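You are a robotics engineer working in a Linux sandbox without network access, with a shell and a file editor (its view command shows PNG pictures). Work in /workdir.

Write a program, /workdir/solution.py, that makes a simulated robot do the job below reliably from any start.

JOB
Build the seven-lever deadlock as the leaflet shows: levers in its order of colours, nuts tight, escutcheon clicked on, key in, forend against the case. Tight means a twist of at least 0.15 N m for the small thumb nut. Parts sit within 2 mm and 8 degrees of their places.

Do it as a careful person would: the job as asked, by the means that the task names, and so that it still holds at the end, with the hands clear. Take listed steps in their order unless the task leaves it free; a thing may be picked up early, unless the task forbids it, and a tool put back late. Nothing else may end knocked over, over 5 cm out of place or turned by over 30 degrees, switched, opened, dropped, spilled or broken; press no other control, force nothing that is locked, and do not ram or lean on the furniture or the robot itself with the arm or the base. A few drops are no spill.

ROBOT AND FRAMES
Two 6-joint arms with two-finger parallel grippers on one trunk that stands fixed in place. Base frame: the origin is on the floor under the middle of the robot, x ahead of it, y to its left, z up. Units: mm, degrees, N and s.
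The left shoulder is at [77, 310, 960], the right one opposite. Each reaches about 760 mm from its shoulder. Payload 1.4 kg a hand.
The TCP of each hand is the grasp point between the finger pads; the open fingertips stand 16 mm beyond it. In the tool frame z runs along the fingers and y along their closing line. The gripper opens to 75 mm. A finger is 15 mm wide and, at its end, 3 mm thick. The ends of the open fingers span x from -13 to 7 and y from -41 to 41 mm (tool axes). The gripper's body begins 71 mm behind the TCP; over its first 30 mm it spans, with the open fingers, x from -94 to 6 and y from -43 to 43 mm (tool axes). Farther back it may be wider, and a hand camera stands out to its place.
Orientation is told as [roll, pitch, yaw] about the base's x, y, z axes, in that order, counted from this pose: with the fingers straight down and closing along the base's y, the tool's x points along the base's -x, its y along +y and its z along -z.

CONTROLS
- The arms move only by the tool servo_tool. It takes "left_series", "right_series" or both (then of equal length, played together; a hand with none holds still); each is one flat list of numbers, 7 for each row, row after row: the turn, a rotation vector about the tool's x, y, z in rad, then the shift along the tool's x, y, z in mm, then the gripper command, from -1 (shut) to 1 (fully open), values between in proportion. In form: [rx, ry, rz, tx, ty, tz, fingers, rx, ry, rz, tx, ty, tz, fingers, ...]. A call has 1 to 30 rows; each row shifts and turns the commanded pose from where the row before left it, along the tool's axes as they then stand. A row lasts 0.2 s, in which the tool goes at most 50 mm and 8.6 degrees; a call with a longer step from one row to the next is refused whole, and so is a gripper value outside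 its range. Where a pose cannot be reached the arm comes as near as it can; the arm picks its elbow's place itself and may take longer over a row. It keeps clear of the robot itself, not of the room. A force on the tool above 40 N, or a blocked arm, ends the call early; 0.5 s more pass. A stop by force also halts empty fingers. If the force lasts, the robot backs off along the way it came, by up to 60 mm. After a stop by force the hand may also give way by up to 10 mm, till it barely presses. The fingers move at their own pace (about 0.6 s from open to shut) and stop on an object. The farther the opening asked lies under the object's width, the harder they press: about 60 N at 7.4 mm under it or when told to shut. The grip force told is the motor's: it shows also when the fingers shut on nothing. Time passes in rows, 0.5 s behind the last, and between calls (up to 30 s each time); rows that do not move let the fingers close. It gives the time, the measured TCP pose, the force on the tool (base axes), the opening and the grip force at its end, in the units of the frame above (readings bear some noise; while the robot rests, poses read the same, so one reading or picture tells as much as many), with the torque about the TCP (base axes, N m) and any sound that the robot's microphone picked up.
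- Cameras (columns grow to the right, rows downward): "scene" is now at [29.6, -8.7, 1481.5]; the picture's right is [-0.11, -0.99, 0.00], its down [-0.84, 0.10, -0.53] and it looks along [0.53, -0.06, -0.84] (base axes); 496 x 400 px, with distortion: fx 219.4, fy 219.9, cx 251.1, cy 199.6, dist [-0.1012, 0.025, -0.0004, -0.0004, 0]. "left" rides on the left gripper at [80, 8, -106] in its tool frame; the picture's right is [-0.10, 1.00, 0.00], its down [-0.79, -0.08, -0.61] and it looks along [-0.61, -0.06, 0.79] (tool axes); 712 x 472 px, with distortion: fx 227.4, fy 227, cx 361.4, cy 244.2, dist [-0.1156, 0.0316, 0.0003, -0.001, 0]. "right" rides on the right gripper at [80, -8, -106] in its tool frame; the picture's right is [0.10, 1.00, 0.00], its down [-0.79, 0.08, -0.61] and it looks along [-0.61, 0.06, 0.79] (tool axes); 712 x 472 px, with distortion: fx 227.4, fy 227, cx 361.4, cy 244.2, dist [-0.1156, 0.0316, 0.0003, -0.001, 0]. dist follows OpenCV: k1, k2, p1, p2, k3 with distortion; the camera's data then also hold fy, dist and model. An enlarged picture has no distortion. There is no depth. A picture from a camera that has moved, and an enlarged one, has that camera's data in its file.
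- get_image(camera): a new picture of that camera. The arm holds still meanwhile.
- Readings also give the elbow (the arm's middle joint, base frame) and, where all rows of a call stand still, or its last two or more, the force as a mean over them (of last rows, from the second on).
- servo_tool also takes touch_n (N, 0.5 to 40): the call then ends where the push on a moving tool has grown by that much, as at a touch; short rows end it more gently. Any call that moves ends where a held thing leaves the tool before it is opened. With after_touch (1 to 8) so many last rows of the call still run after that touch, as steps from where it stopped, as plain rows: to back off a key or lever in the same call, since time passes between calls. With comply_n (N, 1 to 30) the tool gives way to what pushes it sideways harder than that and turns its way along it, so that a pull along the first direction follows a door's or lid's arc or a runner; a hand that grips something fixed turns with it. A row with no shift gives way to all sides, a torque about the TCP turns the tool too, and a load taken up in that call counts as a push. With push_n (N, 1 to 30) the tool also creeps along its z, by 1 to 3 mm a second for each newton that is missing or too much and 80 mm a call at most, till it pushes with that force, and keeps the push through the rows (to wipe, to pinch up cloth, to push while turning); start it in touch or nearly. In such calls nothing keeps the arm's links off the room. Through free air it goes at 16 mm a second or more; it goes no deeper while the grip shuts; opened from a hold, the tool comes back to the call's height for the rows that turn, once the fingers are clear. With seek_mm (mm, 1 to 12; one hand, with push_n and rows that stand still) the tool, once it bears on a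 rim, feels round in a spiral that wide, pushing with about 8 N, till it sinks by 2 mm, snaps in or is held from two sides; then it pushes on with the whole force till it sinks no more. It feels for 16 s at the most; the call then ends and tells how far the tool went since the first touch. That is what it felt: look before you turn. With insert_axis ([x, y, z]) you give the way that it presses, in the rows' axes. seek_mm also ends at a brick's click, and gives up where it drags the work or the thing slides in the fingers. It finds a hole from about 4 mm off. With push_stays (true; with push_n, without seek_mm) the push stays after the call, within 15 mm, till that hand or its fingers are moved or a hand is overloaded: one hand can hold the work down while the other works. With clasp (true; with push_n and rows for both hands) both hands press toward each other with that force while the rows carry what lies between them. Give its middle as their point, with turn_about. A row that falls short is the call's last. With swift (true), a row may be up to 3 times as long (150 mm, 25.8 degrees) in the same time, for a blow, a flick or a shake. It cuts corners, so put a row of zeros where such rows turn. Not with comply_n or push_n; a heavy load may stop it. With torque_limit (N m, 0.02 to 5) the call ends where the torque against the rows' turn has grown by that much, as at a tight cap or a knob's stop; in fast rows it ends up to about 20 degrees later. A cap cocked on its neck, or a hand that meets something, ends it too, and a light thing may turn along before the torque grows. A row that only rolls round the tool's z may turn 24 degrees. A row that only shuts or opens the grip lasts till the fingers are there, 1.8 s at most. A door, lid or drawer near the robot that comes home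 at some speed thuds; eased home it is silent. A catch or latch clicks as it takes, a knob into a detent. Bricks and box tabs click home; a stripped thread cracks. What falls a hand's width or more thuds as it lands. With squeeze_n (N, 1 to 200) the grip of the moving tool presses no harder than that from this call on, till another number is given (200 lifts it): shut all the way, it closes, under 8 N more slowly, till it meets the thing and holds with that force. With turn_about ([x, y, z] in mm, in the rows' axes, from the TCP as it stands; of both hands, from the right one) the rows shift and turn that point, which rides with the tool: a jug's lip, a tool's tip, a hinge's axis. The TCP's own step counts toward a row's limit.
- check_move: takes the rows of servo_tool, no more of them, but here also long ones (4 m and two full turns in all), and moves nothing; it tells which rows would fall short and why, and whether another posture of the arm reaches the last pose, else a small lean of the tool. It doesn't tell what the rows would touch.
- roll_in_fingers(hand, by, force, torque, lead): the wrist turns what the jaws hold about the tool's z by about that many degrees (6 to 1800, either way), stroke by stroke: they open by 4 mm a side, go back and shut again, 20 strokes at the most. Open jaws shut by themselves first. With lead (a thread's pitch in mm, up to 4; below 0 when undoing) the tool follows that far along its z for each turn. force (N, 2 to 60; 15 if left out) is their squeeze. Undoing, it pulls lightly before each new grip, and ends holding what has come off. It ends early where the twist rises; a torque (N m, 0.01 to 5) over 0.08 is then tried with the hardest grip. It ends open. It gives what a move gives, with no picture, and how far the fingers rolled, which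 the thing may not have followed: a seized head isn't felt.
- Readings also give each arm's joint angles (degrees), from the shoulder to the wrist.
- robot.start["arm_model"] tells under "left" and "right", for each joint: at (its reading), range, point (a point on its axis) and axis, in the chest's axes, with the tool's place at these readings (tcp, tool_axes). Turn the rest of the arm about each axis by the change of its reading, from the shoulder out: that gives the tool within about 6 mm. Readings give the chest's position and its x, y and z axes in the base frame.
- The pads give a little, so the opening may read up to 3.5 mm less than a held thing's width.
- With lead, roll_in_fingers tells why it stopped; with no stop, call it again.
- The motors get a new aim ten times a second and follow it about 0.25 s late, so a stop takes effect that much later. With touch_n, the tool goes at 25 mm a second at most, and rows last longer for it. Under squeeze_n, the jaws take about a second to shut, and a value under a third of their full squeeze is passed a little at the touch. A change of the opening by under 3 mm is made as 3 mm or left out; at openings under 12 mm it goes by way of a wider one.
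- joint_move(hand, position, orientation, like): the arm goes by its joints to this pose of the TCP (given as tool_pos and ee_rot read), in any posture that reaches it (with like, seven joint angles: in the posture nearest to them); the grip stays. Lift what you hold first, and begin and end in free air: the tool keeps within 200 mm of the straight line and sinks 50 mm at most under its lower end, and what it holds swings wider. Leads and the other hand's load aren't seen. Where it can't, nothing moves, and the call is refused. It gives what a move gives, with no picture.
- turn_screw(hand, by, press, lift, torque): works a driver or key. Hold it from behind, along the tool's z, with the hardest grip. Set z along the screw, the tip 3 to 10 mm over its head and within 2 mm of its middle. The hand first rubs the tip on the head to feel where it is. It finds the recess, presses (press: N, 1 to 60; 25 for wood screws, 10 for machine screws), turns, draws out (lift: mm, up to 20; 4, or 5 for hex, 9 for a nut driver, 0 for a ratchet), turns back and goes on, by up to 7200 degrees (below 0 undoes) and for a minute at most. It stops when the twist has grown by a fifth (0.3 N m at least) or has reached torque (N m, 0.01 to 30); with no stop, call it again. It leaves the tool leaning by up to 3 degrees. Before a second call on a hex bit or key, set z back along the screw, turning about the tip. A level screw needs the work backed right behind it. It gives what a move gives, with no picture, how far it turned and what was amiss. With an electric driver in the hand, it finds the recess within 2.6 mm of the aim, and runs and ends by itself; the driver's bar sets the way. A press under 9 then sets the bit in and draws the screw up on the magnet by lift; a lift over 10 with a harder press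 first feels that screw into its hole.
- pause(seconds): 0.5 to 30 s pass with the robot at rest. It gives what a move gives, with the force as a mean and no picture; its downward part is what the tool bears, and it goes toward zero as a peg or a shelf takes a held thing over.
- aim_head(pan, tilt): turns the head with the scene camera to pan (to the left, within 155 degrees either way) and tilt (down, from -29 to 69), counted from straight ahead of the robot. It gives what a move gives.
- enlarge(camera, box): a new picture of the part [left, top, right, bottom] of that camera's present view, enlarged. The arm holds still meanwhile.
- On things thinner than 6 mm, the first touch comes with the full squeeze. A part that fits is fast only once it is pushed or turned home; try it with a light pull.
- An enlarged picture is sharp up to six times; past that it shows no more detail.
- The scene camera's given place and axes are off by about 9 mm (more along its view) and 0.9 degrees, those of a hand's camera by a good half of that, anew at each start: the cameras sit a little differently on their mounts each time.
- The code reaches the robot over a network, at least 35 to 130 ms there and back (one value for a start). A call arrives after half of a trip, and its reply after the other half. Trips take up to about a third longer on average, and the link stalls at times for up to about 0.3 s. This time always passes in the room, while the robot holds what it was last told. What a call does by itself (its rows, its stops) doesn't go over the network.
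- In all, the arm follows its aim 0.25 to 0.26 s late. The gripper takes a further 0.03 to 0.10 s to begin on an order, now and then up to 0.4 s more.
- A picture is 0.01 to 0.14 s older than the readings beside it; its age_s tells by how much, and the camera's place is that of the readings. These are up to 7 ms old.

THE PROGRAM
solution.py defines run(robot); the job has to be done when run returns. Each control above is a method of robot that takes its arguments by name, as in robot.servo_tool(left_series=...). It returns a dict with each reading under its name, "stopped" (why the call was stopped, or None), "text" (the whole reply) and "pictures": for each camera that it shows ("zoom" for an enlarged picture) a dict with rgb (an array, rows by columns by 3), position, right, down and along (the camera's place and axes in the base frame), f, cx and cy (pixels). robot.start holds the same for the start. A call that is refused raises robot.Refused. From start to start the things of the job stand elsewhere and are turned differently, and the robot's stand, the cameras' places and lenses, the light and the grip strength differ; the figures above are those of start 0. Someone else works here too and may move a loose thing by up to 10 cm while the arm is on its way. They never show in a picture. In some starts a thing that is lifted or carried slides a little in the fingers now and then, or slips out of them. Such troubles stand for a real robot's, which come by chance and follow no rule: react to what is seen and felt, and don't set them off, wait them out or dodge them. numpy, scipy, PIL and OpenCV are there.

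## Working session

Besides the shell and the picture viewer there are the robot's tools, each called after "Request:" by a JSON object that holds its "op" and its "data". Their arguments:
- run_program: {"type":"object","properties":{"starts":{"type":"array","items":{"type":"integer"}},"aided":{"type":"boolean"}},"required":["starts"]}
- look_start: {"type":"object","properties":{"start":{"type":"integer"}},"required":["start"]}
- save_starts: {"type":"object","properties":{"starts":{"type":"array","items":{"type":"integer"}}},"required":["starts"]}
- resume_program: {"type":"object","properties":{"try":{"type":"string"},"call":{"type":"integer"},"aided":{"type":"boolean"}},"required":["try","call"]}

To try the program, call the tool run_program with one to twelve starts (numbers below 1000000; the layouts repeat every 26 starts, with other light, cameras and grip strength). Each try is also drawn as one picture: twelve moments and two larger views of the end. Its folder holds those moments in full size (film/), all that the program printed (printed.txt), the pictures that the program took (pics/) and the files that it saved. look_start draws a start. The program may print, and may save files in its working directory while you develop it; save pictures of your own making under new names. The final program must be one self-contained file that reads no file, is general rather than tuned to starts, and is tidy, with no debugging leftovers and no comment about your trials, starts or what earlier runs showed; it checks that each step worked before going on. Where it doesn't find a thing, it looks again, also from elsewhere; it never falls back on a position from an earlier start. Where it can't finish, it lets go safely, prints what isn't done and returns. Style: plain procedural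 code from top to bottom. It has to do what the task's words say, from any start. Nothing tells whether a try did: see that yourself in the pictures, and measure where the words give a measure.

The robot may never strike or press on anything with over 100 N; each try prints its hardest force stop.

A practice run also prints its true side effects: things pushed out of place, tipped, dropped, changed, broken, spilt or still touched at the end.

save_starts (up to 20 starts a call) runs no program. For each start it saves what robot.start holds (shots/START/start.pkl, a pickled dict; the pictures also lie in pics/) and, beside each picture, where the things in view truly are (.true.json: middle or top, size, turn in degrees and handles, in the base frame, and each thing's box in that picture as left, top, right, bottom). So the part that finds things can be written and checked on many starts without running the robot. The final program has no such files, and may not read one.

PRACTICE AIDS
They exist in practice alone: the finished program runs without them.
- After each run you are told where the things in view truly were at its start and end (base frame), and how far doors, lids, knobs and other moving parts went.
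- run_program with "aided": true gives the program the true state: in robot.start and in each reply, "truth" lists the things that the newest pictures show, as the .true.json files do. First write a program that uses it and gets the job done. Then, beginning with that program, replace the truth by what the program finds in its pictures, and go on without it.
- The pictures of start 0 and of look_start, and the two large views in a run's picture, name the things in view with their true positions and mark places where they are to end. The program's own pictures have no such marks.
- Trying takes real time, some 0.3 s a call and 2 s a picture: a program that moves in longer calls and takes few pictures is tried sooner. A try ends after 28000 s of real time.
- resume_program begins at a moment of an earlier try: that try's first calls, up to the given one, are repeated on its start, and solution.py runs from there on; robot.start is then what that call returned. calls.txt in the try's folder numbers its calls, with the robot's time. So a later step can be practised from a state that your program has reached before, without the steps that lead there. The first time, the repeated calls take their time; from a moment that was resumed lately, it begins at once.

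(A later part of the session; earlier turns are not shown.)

View /workdir/runs/088_start188/film.png

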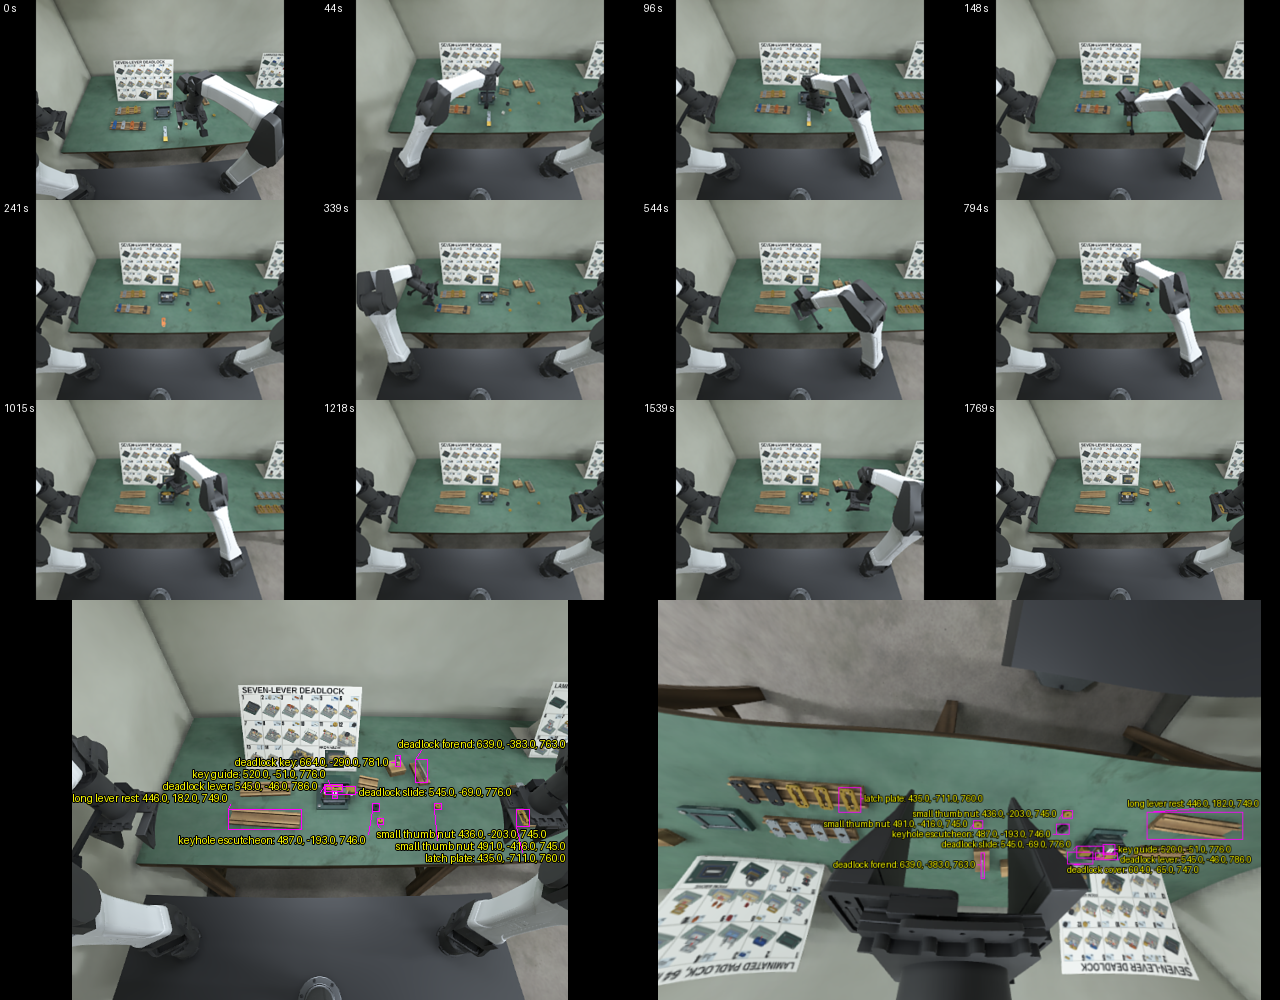

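```bash
cd /workdir; ls runs/088_start188 runs/088_start188/film; ls runs/088_start188/pics | grep png | tail -60 | tr '\n' ' '; tail -100 runs/088_start188/calls.txt | cut -c1-150
```

```text
runs/088_start188:
calls.txt
film
film.png
pics
printed.txt
solution.py

runs/088_start188/film:
00_0s.png
01_44s.png
02_96s.png
03_148s.png
04_241s.png
05_339s.png
06_544s.png
07_794s.png
08_1015s.png
09_1218s.png
10_1539s.png
11_1769s.png
457_zoom.png 458_zoom.png 459_zoom.png 460_zoom.png 461_zoom.png 462_zoom.png 463_zoom.png 464_zoom.png 465_zoom.png 466_zoom.png 467_zoom.png 469_zoom.png 473_zoom.png 475_zoom.png 483_zoom.png 486_zoom.png 487_zoom.png 488_zoom.png 489_zoom.png 490_zoom.png 491_zoom.png 492_zoom.png 493_zoom.png 494_zoom.png 495_zoom.png 496_zoom.png 497_zoom.png 498_zoom.png 499_zoom.png 500_zoom.png 502_zoom.png 504_zoom.png 507_zoom.png 509_zoom.png 511_zoom.png 513_zoom.png 516_zoom.png 519_zoom.png 521_zoom.png 524_zoom.png 527_zoom.png 529_zoom.png 532_zoom.png 536_zoom.png 539_zoom.png 541_zoom.png 544_zoom.png 547_zoom.png 549_zoom.png 552_zoom.png 555_zoom.png 557_zoom.png 559_zoom.png 562_zoom.png 564_zoom.png 567_zoom.png 570_zoom.png 573_zoom.png 576_zoom.png 579_zoom.png 421 1161.4 s servo_tool
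422 1161.5 s enlarge
423 1163.2 s servo_tool
424 1166.5 s servo_tool
425 1170.5 s servo_tool
426 1173.9 s servo_tool
427 1174.9 s servo_tool
428 1177.5 s servo_tool
429 1182.9 s servo_tool
430 1183.1 s enlarge
431 1217.8 s servo_tool
432 1217.9 s enlarge
433 1218.0 s enlarge
434 1218.1 s enlarge
435 1218.1 s enlarge
436 1218.2 s enlarge
437 1218.3 s enlarge
438 1218.4 s enlarge
439 1218.4 s enlarge
440 1218.5 s enlarge
441 1218.6 s enlarge
442 1218.7 s enlarge
443 1218.8 s enlarge
444 1218.8 s enlarge
445 1218.9 s enlarge
446 1219.0 s enlarge
447 1255.3 s servo_tool
448 1255.4 s enlarge
449 1274.5 s servo_tool
450 1274.6 s enlarge
451 1287.8 s servo_tool
452 1287.9 s enlarge
453 1310.4 s servo_tool
454 1310.5 s enlarge
455 1326.7 s servo_tool
456 1326.8 s enlarge
457 1348.6 s servo_tool
458 1348.7 s enlarge
459 1370.4 s servo_tool
460 1370.5 s enlarge
461 1393.1 s servo_tool
462 1399.5 s servo_tool
463 1399.5 s enlarge
464 1410.0 s servo_tool
465 1410.1 s enlarge
466 1434.9 s servo_tool
467 1438.9 s servo_tool
468 1439.0 s enlarge
469 1460.3 s servo_tool
470 1460.4 s enlarge
471 1486.5 s servo_tool
472 1486.5 s enlarge
473 1507.5 s servo_tool
474 1513.5 s servo_tool
475 1513.6 s enlarge
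476 1532.7 s servo_tool
477 1539.0 s servo_tool
478 1539.1 s enlarge
479 1551.4 s servo_tool
480 1555.3 s servo_tool
481 1555.3 s enlarge
482 1573.9 s servo_tool
483 1573.9 s enlarge
484 1597.2 s servo_tool
485 1600.9 s servo_tool
486 1601.0 s enlarge
487 1620.7 s servo_tool
488 1620.8 s enlarge
489 1645.0 s servo_tool
490 1645.1 s enlarge
491 1651.6 s servo_tool
492 1655.2 s servo_tool
493 1655.3 s enlarge
494 1662.6 s servo_tool
495 1668.9 s servo_tool
496 1668.9 s enlarge
497 1679.5 s servo_tool
498 1679.5 s enlarge
499 1685.3 s servo_tool
500 1685.3 s enlarge
501 1692.5 s servo_tool
502 1696.1 s servo_tool
503 1696.2 s enlarge
504 1705.9 s servo_tool
505 1706.0 s enlarge
506 1712.7 s servo_tool
507 1712.7 s enlarge
508 1719.0 s servo_tool
509 1723.5 s servo_tool
510 1723.5 s enlarge
511 1729.7 s servo_tool
512 1733.3 s servo_tool
513 1733.4 s enlarge
514 1748.5 s servo_tool
515 1750.5 s servo_tool
516 1750.5 s enlarge
517 1759.0 s servo_tool
518 1764.8 s servo_tool
519 1764.8 s enlarge
520 1768.5 s servo_tool
```

```bash
cd /workdir; cat /tmp/w/mos.py; sed -n 325,432p runs/088_start188/calls.txt | cut -c1-60 | paste - - - - ; python3 /tmp/w/mos.py 088_start188 -96 -48 8 240 pics/m.png; python3 /tmp/w/mos.py 088_start188 -48 0 8 240 pics/m2.png
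```

```text
import cv2,numpy as np,glob,sys,json
run,a,b,cols,w,out=sys.argv[1],int(sys.argv[2]),int(sys.argv[3]),int(sys.argv[4]),int(sys.argv[5]),sys.argv[6]
fs=sorted(glob.glob(f'/workdir/runs/{run}/pics/*_zoom.png'),key=lambda f:int(f.split('/')[-1].split('_')[0]))[a:b or None]
ims=[]
for f in fs:
    im=cv2.resize((255*(cv2.imread(f)/255.)**.7).astype(np.uint8),(w,int(w*.66)),interpolation=cv2.INTER_AREA); cv2.putText(im,f.split('/')[-1][:3],(4,16),0,.5,(0,255,255),1); ims.append(im)
ims+=[0*ims[0]]*(-len(ims)%cols)
cv2.imwrite(out,np.vstack([np.hstack(ims[i:i+cols]) for i in range(0,len(ims),cols)]))
325 709.2 s enlarge	326 735.1 s servo_tool	327 735.1 s enlarge	328 735.2 s enlarge
329 735.3 s enlarge	330 735.4 s enlarge	331 735.4 s enlarge	332 735.5 s enlarge
333 735.6 s enlarge	334 735.7 s enlarge	335 735.7 s enlarge	336 735.8 s enlarge
337 735.9 s enlarge	338 736.0 s enlarge	339 736.0 s enlarge	340 736.1 s enlarge
341 736.2 s enlarge	342 772.8 s servo_tool	343 772.8 s enlarge	344 794.0 s servo_tool
345 796.4 s servo_tool	346 796.4 s enlarge	347 798.7 s enlarge	348 807.9 s servo_tool
349 808.0 s enlarge	350 817.0 s servo_tool	351 817.0 s enlarge	352 843.3 s servo_tool
353 845.8 s servo_tool	354 845.9 s enlarge	355 846.2 s enlarge	356 849.9 s servo_tool
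357 849.9 s enlarge	358 871.9 s servo_tool	359 872.0 s enlarge	360 898.9 s servo_tool
361 899.0 s enlarge	362 902.7 s servo_tool	363 906.3 s servo_tool	364 910.3 s servo_tool
365 914.3 s servo_tool	366 918.2 s servo_tool	367 922.0 s servo_tool	368 923.0 s servo_tool
369 925.4 s servo_tool	370 930.8 s servo_tool	371 930.9 s enlarge	372 962.7 s servo_tool
373 962.8 s enlarge	374 962.9 s enlarge	375 963.0 s enlarge	376 963.0 s enlarge
377 963.1 s enlarge	378 963.2 s enlarge	379 963.2 s enlarge	380 963.3 s enlarge
381 963.4 s enlarge	382 963.5 s enlarge	383 963.5 s enlarge	384 963.6 s enlarge
385 963.7 s enlarge	386 963.8 s enlarge	387 963.9 s enlarge	388 977.8 s servo_tool
389 977.9 s enlarge	390 1014.6 s servo_tool	391 1016.0 s servo_tool	392 1016.1 s enlarge
393 1032.8 s servo_tool	394 1034.4 s servo_tool	395 1034.5 s enlarge	396 1036.3 s enlarge
397 1045.3 s servo_tool	398 1048.1 s servo_tool	399 1048.3 s enlarge	400 1071.1 s servo_tool
401 1071.2 s enlarge	402 1071.2 s enlarge	403 1071.3 s enlarge	404 1071.4 s enlarge
405 1071.5 s enlarge	406 1071.5 s enlarge	407 1071.6 s enlarge	408 1071.7 s enlarge
409 1071.8 s enlarge	410 1071.8 s enlarge	411 1071.9 s enlarge	412 1072.0 s enlarge
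413 1072.1 s enlarge	414 1072.1 s enlarge	415 1072.2 s enlarge	416 1108.6 s servo_tool
417 1108.7 s enlarge	418 1127.7 s servo_tool	419 1130.0 s servo_tool	420 1130.1 s enlarge
421 1161.4 s servo_tool	422 1161.5 s enlarge	423 1163.2 s servo_tool	424 1166.5 s servo_tool
425 1170.5 s servo_tool	426 1173.9 s servo_tool	427 1174.9 s servo_tool	428 1177.5 s servo_tool
429 1182.9 s servo_tool	430 1183.1 s enlarge	431 1217.8 s servo_tool	432 1217.9 s enlarge
```

View /workdir/pics/m.png

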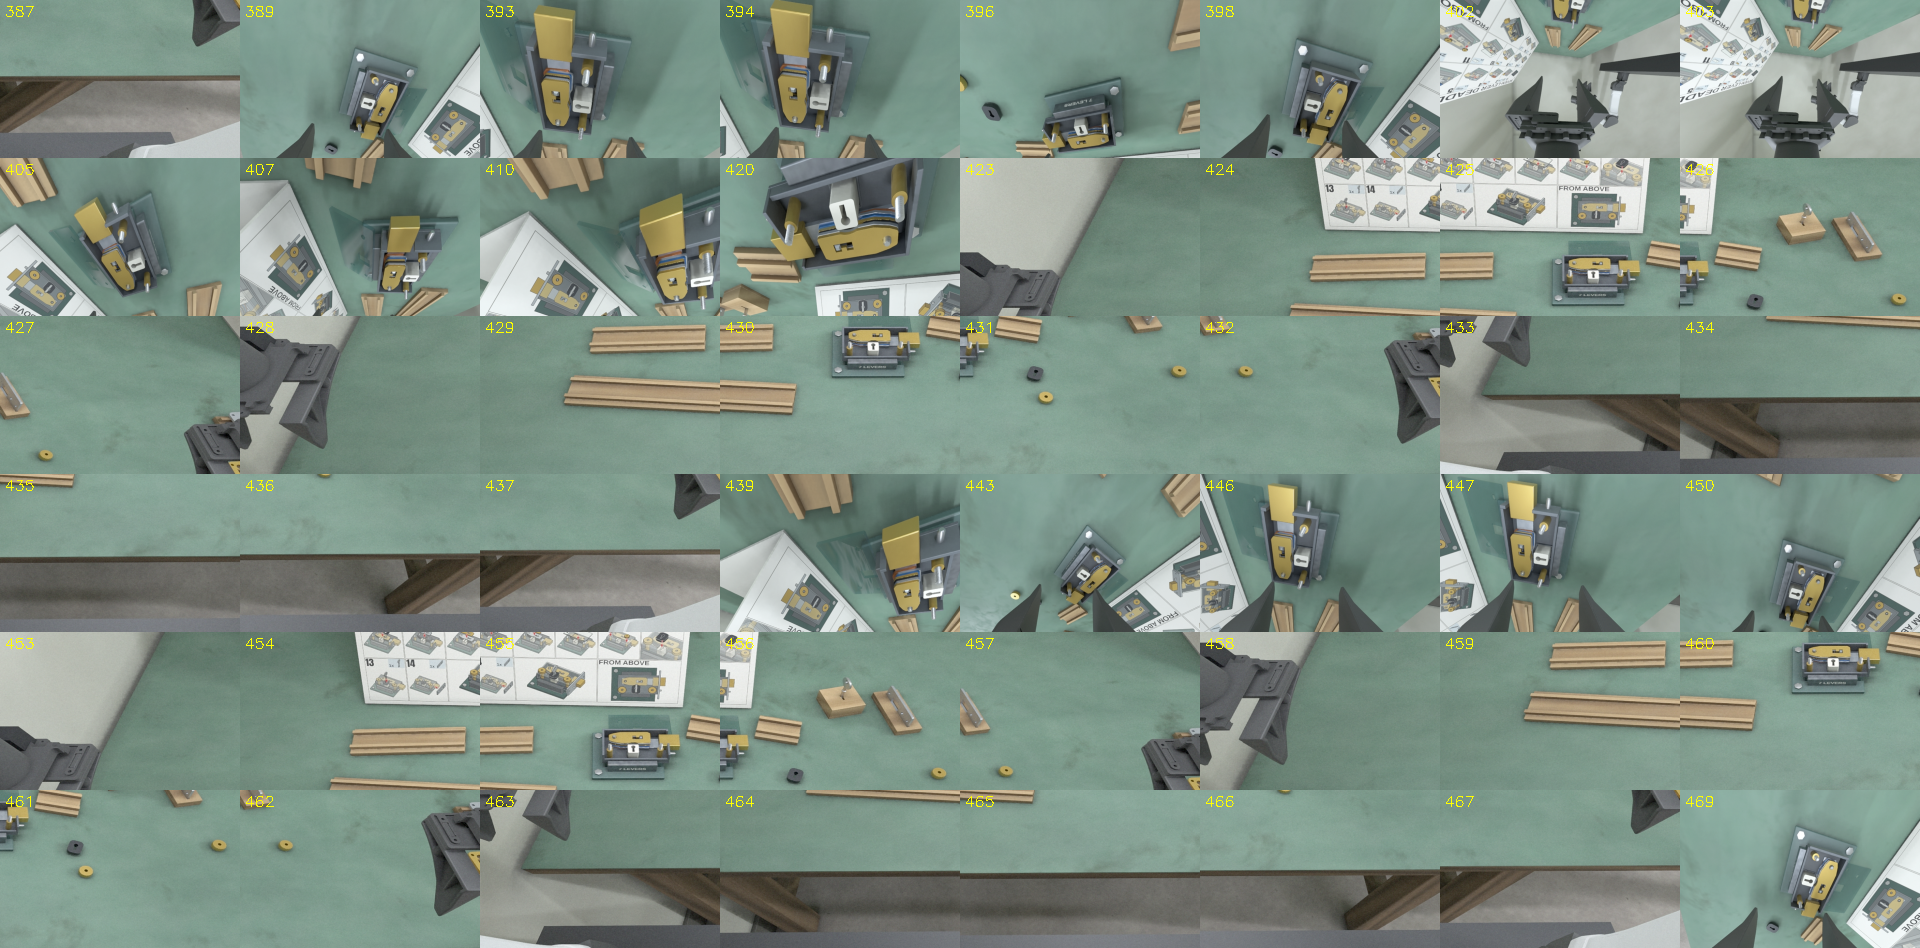

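```bash
cd /workdir; python3 /tmp/w/mos.py 088_start188 -146 -106 8 240 pics/m.png; sed -n 1530,1760p solution.py
```

```text
        for q in viewpoints(side, np.r_[max(middle[0], 240), middle[1:]], maps, distance):
            C = forward(side, q) @ S.arms[side].mount
            P = apply(inv(C), spots)
            P = P[~hidden(P, apply(inv(C), quads)) & (abs(P[:, :2]) < P[:, 2:] * (1.2, 0.9)).all(1)]
            if len(P) > 3 and trunk_cost(side, forward(side, q), 75) < np.inf:
                a, b = (v / np.linalg.norm(v) for v in (C[:3, 3] - middle, other_eye - middle))
                area = cv2.contourArea(cv2.convexHull(np.float32(P[:, :2] / P[:, 2:]))) * (a[2] ** 3 if thing.kind == "cover" else 1)
                options.append((area * min(0.3 + np.linalg.norm(a - b), 0.8) * (1 + (side == S.working)), side, q))
    if not options:
        return None
    _, side, q = max(options, key=lambda option: option[0])
    S.arms[side].opening = 75.0
    travel(side, forward(side, q), 25)
    return look(side, corners(thing.shape, T, 30))


def confirm(thing, found):
    """Looks closely whether a lost part lies as it was found, and takes its pose where it does."""
    view, middle = look_closely(thing, found.pose), middle_of(thing, found.pose)
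    if view is None:
        return False
    play = 2 if take_bearings(view, thing, middle) else 10
    fits = lying_fits(view, thing, middle, 20, TILTS[:1], [found.pose])
    if not fits or fits[0].perched:
        fits = sorted(fits + lying_fits(view, thing, middle, 20, TILTS[1:]), key=lambda fit: -fit.worth)
    agreed = fits and max(gap(fits[0].pose, found.pose)) < 12
    if not fits or max(fits[0].score - 0.05, agreed * (fits[0].score + found.score) / 2) < least_score(thing) + 0.04:
        return False
    thing.pose, thing.perched, thing.stray, thing.missed = fits[0].pose, fits[0].perched, play == 2, []
    if thing.perched:
        thing.pose = shifted(thing.pose, (0, 0, -float_of(thing, thing.pose, play)))
    else:
        put_level(thing)
    return True


def put_level(thing):
    """Takes it that a part lies level on the bare top."""
    L = thing.pose @ inv(rest_of(thing))
    thing.pose, thing.perched, thing.missed = flat(*L[:2, 3], TABLE, yaw_of(L)) @ rest_of(thing), False, []


def find_again(thing):
    """Looks for a part that is not where it was: round that place, on the whole top, then everywhere from close by."""
    last, tried = middle_of(thing), []
    if thing.stand is not None:
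        S.stands.append(placed(thing.stand, thing.pose))
        thing.home, thing.stand = thing.pose, None

    def tries_left(found):
        return 1 + (found.score > least_score(thing) + 0.2) - sum(np.linalg.norm(middle_of(thing, found.pose) - p) < 12 for p in tried)

    for view, centre, half in search_views(last):
        if view and view["name"] != "scene":
            take_bearings(view, thing, centre)
        for tilts, least in ((TILTS[:1], least_score(thing) + 0.1), (TILTS, 0)) if view else ():
            fits = lying_fits(view, thing, centre, half, tilts, [thing.home, thing.pose])
            for _ in range(2):
                fits = [found for found in fits if found.score > least and tries_left(found) > 0]
                if fits:
                    if confirm(thing, fits[0]):
                        return
                    tried.append(middle_of(thing, fits[0].pose))
    raise Stuck(f"the {thing.kind} is nowhere to be seen")


def held_pose():
    return hand(S.working) @ S.in_hand


def lock_shape():
    """The case with all that is built into it and shows, in the case's frame."""
    frame = inv(of_kind("case")[0].pose)
    return join(*[placed(t.shape, frame @ t.pose) for t in S.things if t.built and t.kind != "cover"])


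def look_at_lock(side, seated=None):
    """Finds where the hand truly is from a picture of the lock; gives the view, or None where the lock does not show."""
    case = of_kind("case")[0]
    points = corners(SHAPES["case"], case.pose, (4, -8, 0))
    if S.held or seated:
        points = np.vstack([points, corners(S.held.shape, held_pose(), 6) if S.held else corners(seated.shape, seated.seat, 3)])
    view = look(side, points)
    hide = screens(view, [t for t in near(case.pose[:3, 3]) if not t.built])
    if S.held:
        hide = np.concatenate([hide, apply(inv(view["pose"]) @ held_pose(), looks(S.held)["quads"])])
    guess, shape, spread = inv(view["pose"]) @ case.pose, lock_shape(), (0.3, 0.3, 0.6, 4, 4, 3)
    T, score = max(refine(view, shape, guess, guess, spread, hide), search(view, shape, guess, 6, 0, spread, hide, 1), key=lambda fit: fit[1])
    for z in (0, -9, 9):
        if score < 0.42:
            T, score = max((T, score), search(view, shape, guess @ flat(z=z), 22, 3, (1.5, 1.5, 2, 6, 6, 6), hide), key=lambda fit: fit[1])
    if score < 0.36:
        return None
    view["pose"] = case.pose @ inv(T)
    place_hand(side, view["pose"] @ inv(S.arms[side].mount))
    return view


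def find_in_hand(views):
    """Measures how the held part sits in the fingers, where it may have slid; False where it does not show well enough."""
    guess, shape, H = held_pose(), looks(S.held), hand(S.working)
    sights = [(view, inv(view["pose"]), screens(view, near(H[:3, 3]))) for view in views]
    turns = S.held.kind != "nut"
    spread = (1.5, 1.5, 1.5 if turns else 0.01, 2, 2, 2)

    def best(starts):
        return max((refine_in(sights, shape, P, P, spread) for P in starts), key=lambda fit: fit[1], default=(guess, 0.0))

    def scanned(P, radius, turn, count):
        view, C, hide = sights[0]
        return [] if S.held.kind in ON_EDGE else [view["pose"] @ T for T in scan(view, shape, C @ P, radius, turn * turns, hide, count)]

    T, score = best([guess])
    slid = [shifted(guess, 4 * H[:3, :3] @ (np.cos(a), 0, np.sin(a))) for a in np.arange(8) * np.pi / 4]
    other = best(slid + scanned(guess, 4, 4, 2))
    T, score = other if other[1] > score + 0.03 else (T, score)
    if score < (0.3 if S.held.kind == "cover" else 0.5):
        rolls = range(-12, 13, 6) if S.held.kind == "key" and S.width > 20 else (0,)
        swings = [rot((0, tilt, 0) + roll * S.in_hand[:3, 0]) for tilt in range(-21, 22, 7) for roll in rolls]
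        tilted = [H @ pose((0, 0, 12 + z), swing) @ flat(z=-12) @ S.in_hand for swing in swings for z in (-3, 0, 3)]
        other = best([Q for P in tilted for Q in scanned(P, 7, 6, 1) or [P]])
        T, score = other if other[1] > score + 0.1 else (T, score)
    if score > 0.33:
        S.in_hand = inv(H) @ T
    return score > 0.33


# ---------------------------------------------------------------- choosing a grip and picking up
# For each kind: where the fingers go (x, y, height of their tips), the axis that they close along, the width there, and a cost.
GRIPS = {
    "guide": [(0, 0, 12, "x", 16, 0), (0, 0, 12, "y", 18, 0)],
    "slide": [(-5.5, 0, 11, "x", 4.9, 0), (-5.5, 0, 11, "y", 4.9, 2), (47, 0, 3, "y", 25.6, 1)],
    "lever": [(0, -2.5, -2, "x", 62, 0), (-8, 0, -2, "y", 24, 2), (23, 0, -2, "y", 24, 4), (-11, 0, 0.4, "y", 24, 3),
              (3, 0.5, -2, "y", 23, 7), (13, 0, -2, "y", 24, 7)],
    "cover": [(0, 0, -1.5, "y", 58, 0), (-15, 0, -1.5, "y", 58, 1), (15, 0, -1.5, "y", 58, 1)],
    "nut": [(0, 0, 3, "round", 20.5, 0)],
    "escutcheon": [(0, 0, 6.5, "x", 21.6, 0), (0, 0, 6.5, "y", 26.6, 1)],
    "key": [(0, 0, 52, "x", 3.7, 0)],
    "forend": [(0, y, 24, "x", 4, abs(y) / 20) for y in (-36, -28, -20, 34)],
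}
# For a part that lies turned over: the point that the pads close on, the axis that they close along, and the width there.
X_AXIS, Y_AXIS, Z_AXIS = np.eye(3)
SITES = {
    "guide": [((0, 0, 11), X_AXIS, 16), ((0, 0, 11), Y_AXIS, 18), ((0, 0, 11.25), Z_AXIS, 22.5),
              *[site for d in (-7, 7) for site in (((0, d, 11), X_AXIS, 16), ((d, 0, 11), Y_AXIS, 18))]],
    "slide": [((-5.5, 0, 17), X_AXIS, 4.9), ((36, 0, 6.6), Z_AXIS, 13.3), ((36, 0, -2), Y_AXIS, 25.6), ((-45, 0, -1), Y_AXIS, 20),
              *[((34, 0.9 * sign, 5.5), (0, 0.788 * sign, 0.616), 28.4) for sign in (-1, 1)]],
    "lever": [((23, 0, 1.3), Y_AXIS, 24), ((-11, 0, 1.3), Y_AXIS, 24), ((0, -2.5, 1.3), X_AXIS, 62),
              *[((x, y, 1.3), Z_AXIS, LEVER) for x in (0, -16, 22) for y in (-13, 13)]],
    "cover": [((x, 0, 2), Y_AXIS, 58) for x in (-25, 0, 25)],
    "nut": [((0, 0, 7), X_AXIS, 20.5), ((0, 0, 7), Y_AXIS, 20.5)],
    "escutcheon": [((0, 0, 8), X_AXIS, 21.6), ((0, 0, 8), Y_AXIS, 26.6)],
    "key": [((0, 0, 29), Y_AXIS, 5.5), ((0, 0, 59), Y_AXIS, 25.6), ((0, 0, 57), X_AXIS, 3.7)],
    "forend": [((0, -23.75, 13.75), Y_AXIS, 40.5), ((0, 33.75, 13.75), Y_AXIS, 20.5), ((0, -10, 17), Z_AXIS, 34)],
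}
TOPPLES = {"slide": (38, 0, 6.6), "nut": (0, 0, 7), "escutcheon": (0, 0, 8), "key": (0, 0, 59)}    # where a part on its side is pushed over
CLOSING = {"x": (90, -90), "y": (0, 180), "round": range(0, 360, 20)}
TIP_CORNERS = np.array([(-12.9, 0, 7), (-5.6, 0, 15.2), (-3, 0, 16), (5, 0, 16), (6.2, 0, 15.2)])
DROP = {"lever": 9.0, "cover": 4.0, "slide": 3.0, "nut": 8.0, "key": 23.0}    # how far above its seat a part may be let go
TIPPING = {"lever": 78, "cover": 78, "key": 70, "slide": 23, "forend": 2}    # from how many degrees off a rest a part still falls into it, if not 12
SHORT = {"forend": 7.0}    # how far short of its seat a part is let go, to be pushed home
LEANS = (0, -10, -17, -24, -31, -38, -45, -52, 12, 24, 31, 38)
GRIP_REACH = 650.0    # how far from under a shoulder a part on the top can be gripped
SQUEEZE = 40.0
HOVER = 35.0
BACK_OFF = 18.0


def grip_pose(yaw, lean, x, y, tip, roll=0.0):
    """The tool's pose that has the pads on the upright line through x, y and the lowest fingertips at the height tip."""
    G = tool_pose((0, 0, 0), yaw, lean) @ flat(yaw=roll) @ flat(-0.4, 0, -10)
    return shifted(G, (x, y, tip - apply(G, TIP_CORNERS)[:, 2].min()))


def lean_cost(lean):
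    return 0.04 * abs(lean) + 0.01 * max(abs(lean) - 20, 0) ** 2


def sites_of(thing, rest):
    """Where a part that lies in that rest can be held, as in GRIPS."""
    if rest[2, 2] == 1:
        return GRIPS[thing.kind]
    return [(*apply(rest, point) - (0, 0, 7.5), "xy"[int(abs(rest[1, :3] @ axis) > 0.5)], width, min(2 * k, 10))
            for k, (point, axis, width) in enumerate(SITES[thing.kind]) if abs(rest[2, :3] @ axis) < 0.1 and apply(rest, point)[2] > 0]


def grips_of(thing, rest, z, fine=False):
    """The ways to hold a part that lies in that rest at height z, each with the tool's pose in its frame; a skew grip only serves to carry it."""
    upright, grips = rest[2, 2] == 1, []
    twists = (0, -12, 12, -22, 22, -32, 32) if fine and (not upright or thing.kind in ("guide", "slide", "escutcheon")) else (0,)
    leans = (*range(-58, 33, 3), 34, 35, 36, 37, 38) if fine else LEANS if upright else (0, -20, 20, -35, -45, -51, 32)
    own = None if upright else maps_of([placed(thing.shape, TOP @ rest)])
    for x, y, tip, axis, width, cost in sites_of(thing, rest):
        tips = {max(tip, TABLE + 0.4 - z)} if z < TABLE + 0.1 or not thing.perched else {max(tip, -2), max(tip, 0.6)}
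        for low, yaw, lean in product(tips, CLOSING[axis], leans):
            if upright or hand_room(own, TOP @ grip_pose(yaw, lean, x, y, low), width + 1.5, "tight") > 0:
                grips += [SimpleNamespace(pose=inv(rest) @ grip_pose(yaw + twist, lean, x, y, low), width=width, skew=abs(twist),
                                          cost=cost + 2 * (low > min(tips)) + lean_cost(lean) * (1 if upright else 0.3) + 0.2 * abs(twist),
                                          grounded=0 < low < 0.5, seats=(upright or thing.kind == "key") and not twist) for twist in twists]
    return grips


def camera_rise(T):
    """How much higher than the fingers at T the hand's camera is."""
    return T[2, :3] @ (80, 0, -106)


def hover_over(T):
    """The pose above T from which the hand's camera looks well down on what lies there."""
    return shifted(T, (0, 0, max(HOVER, 95 - camera_rise(T))))


def dip_of(T, spare):
    """How much lower the lower finger of a tilted hand is for being open by spare; it slides up as it shuts."""
    return abs(T[2, 1]) * (spare / 2 + 3)


def openings(grip, T, maps):
    """The openings with which the fingers have room round a part, each with a cost."""
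    for spare, cost in ((18, 0), (12, 1), (9, 3), (26, 1)):
        opening, around = min(grip.width + spare, 75), maps[int(abs(T[2, 1]) > 0.3)]
        if min(hand_room(around, T, opening, "near") + dip_of(T, spare), hand_room(maps[1], T, grip.width, "tight") + dip_of(T, 0)) > 0.2:
            yield cost + dip_of(T, spare), opening


def pick_cost(side, grip, P, maps, close=False):
    """What speaks against taking a thing at P with that grip, and the opening for it."""
    T = P @ grip.pose
    cost = reach_cost(side, (T, hover_over(T)), close)
    for more, opening in openings(grip, T, maps) if cost < np.inf else ():
        more += trunk_cost(side, T, opening, close)
```

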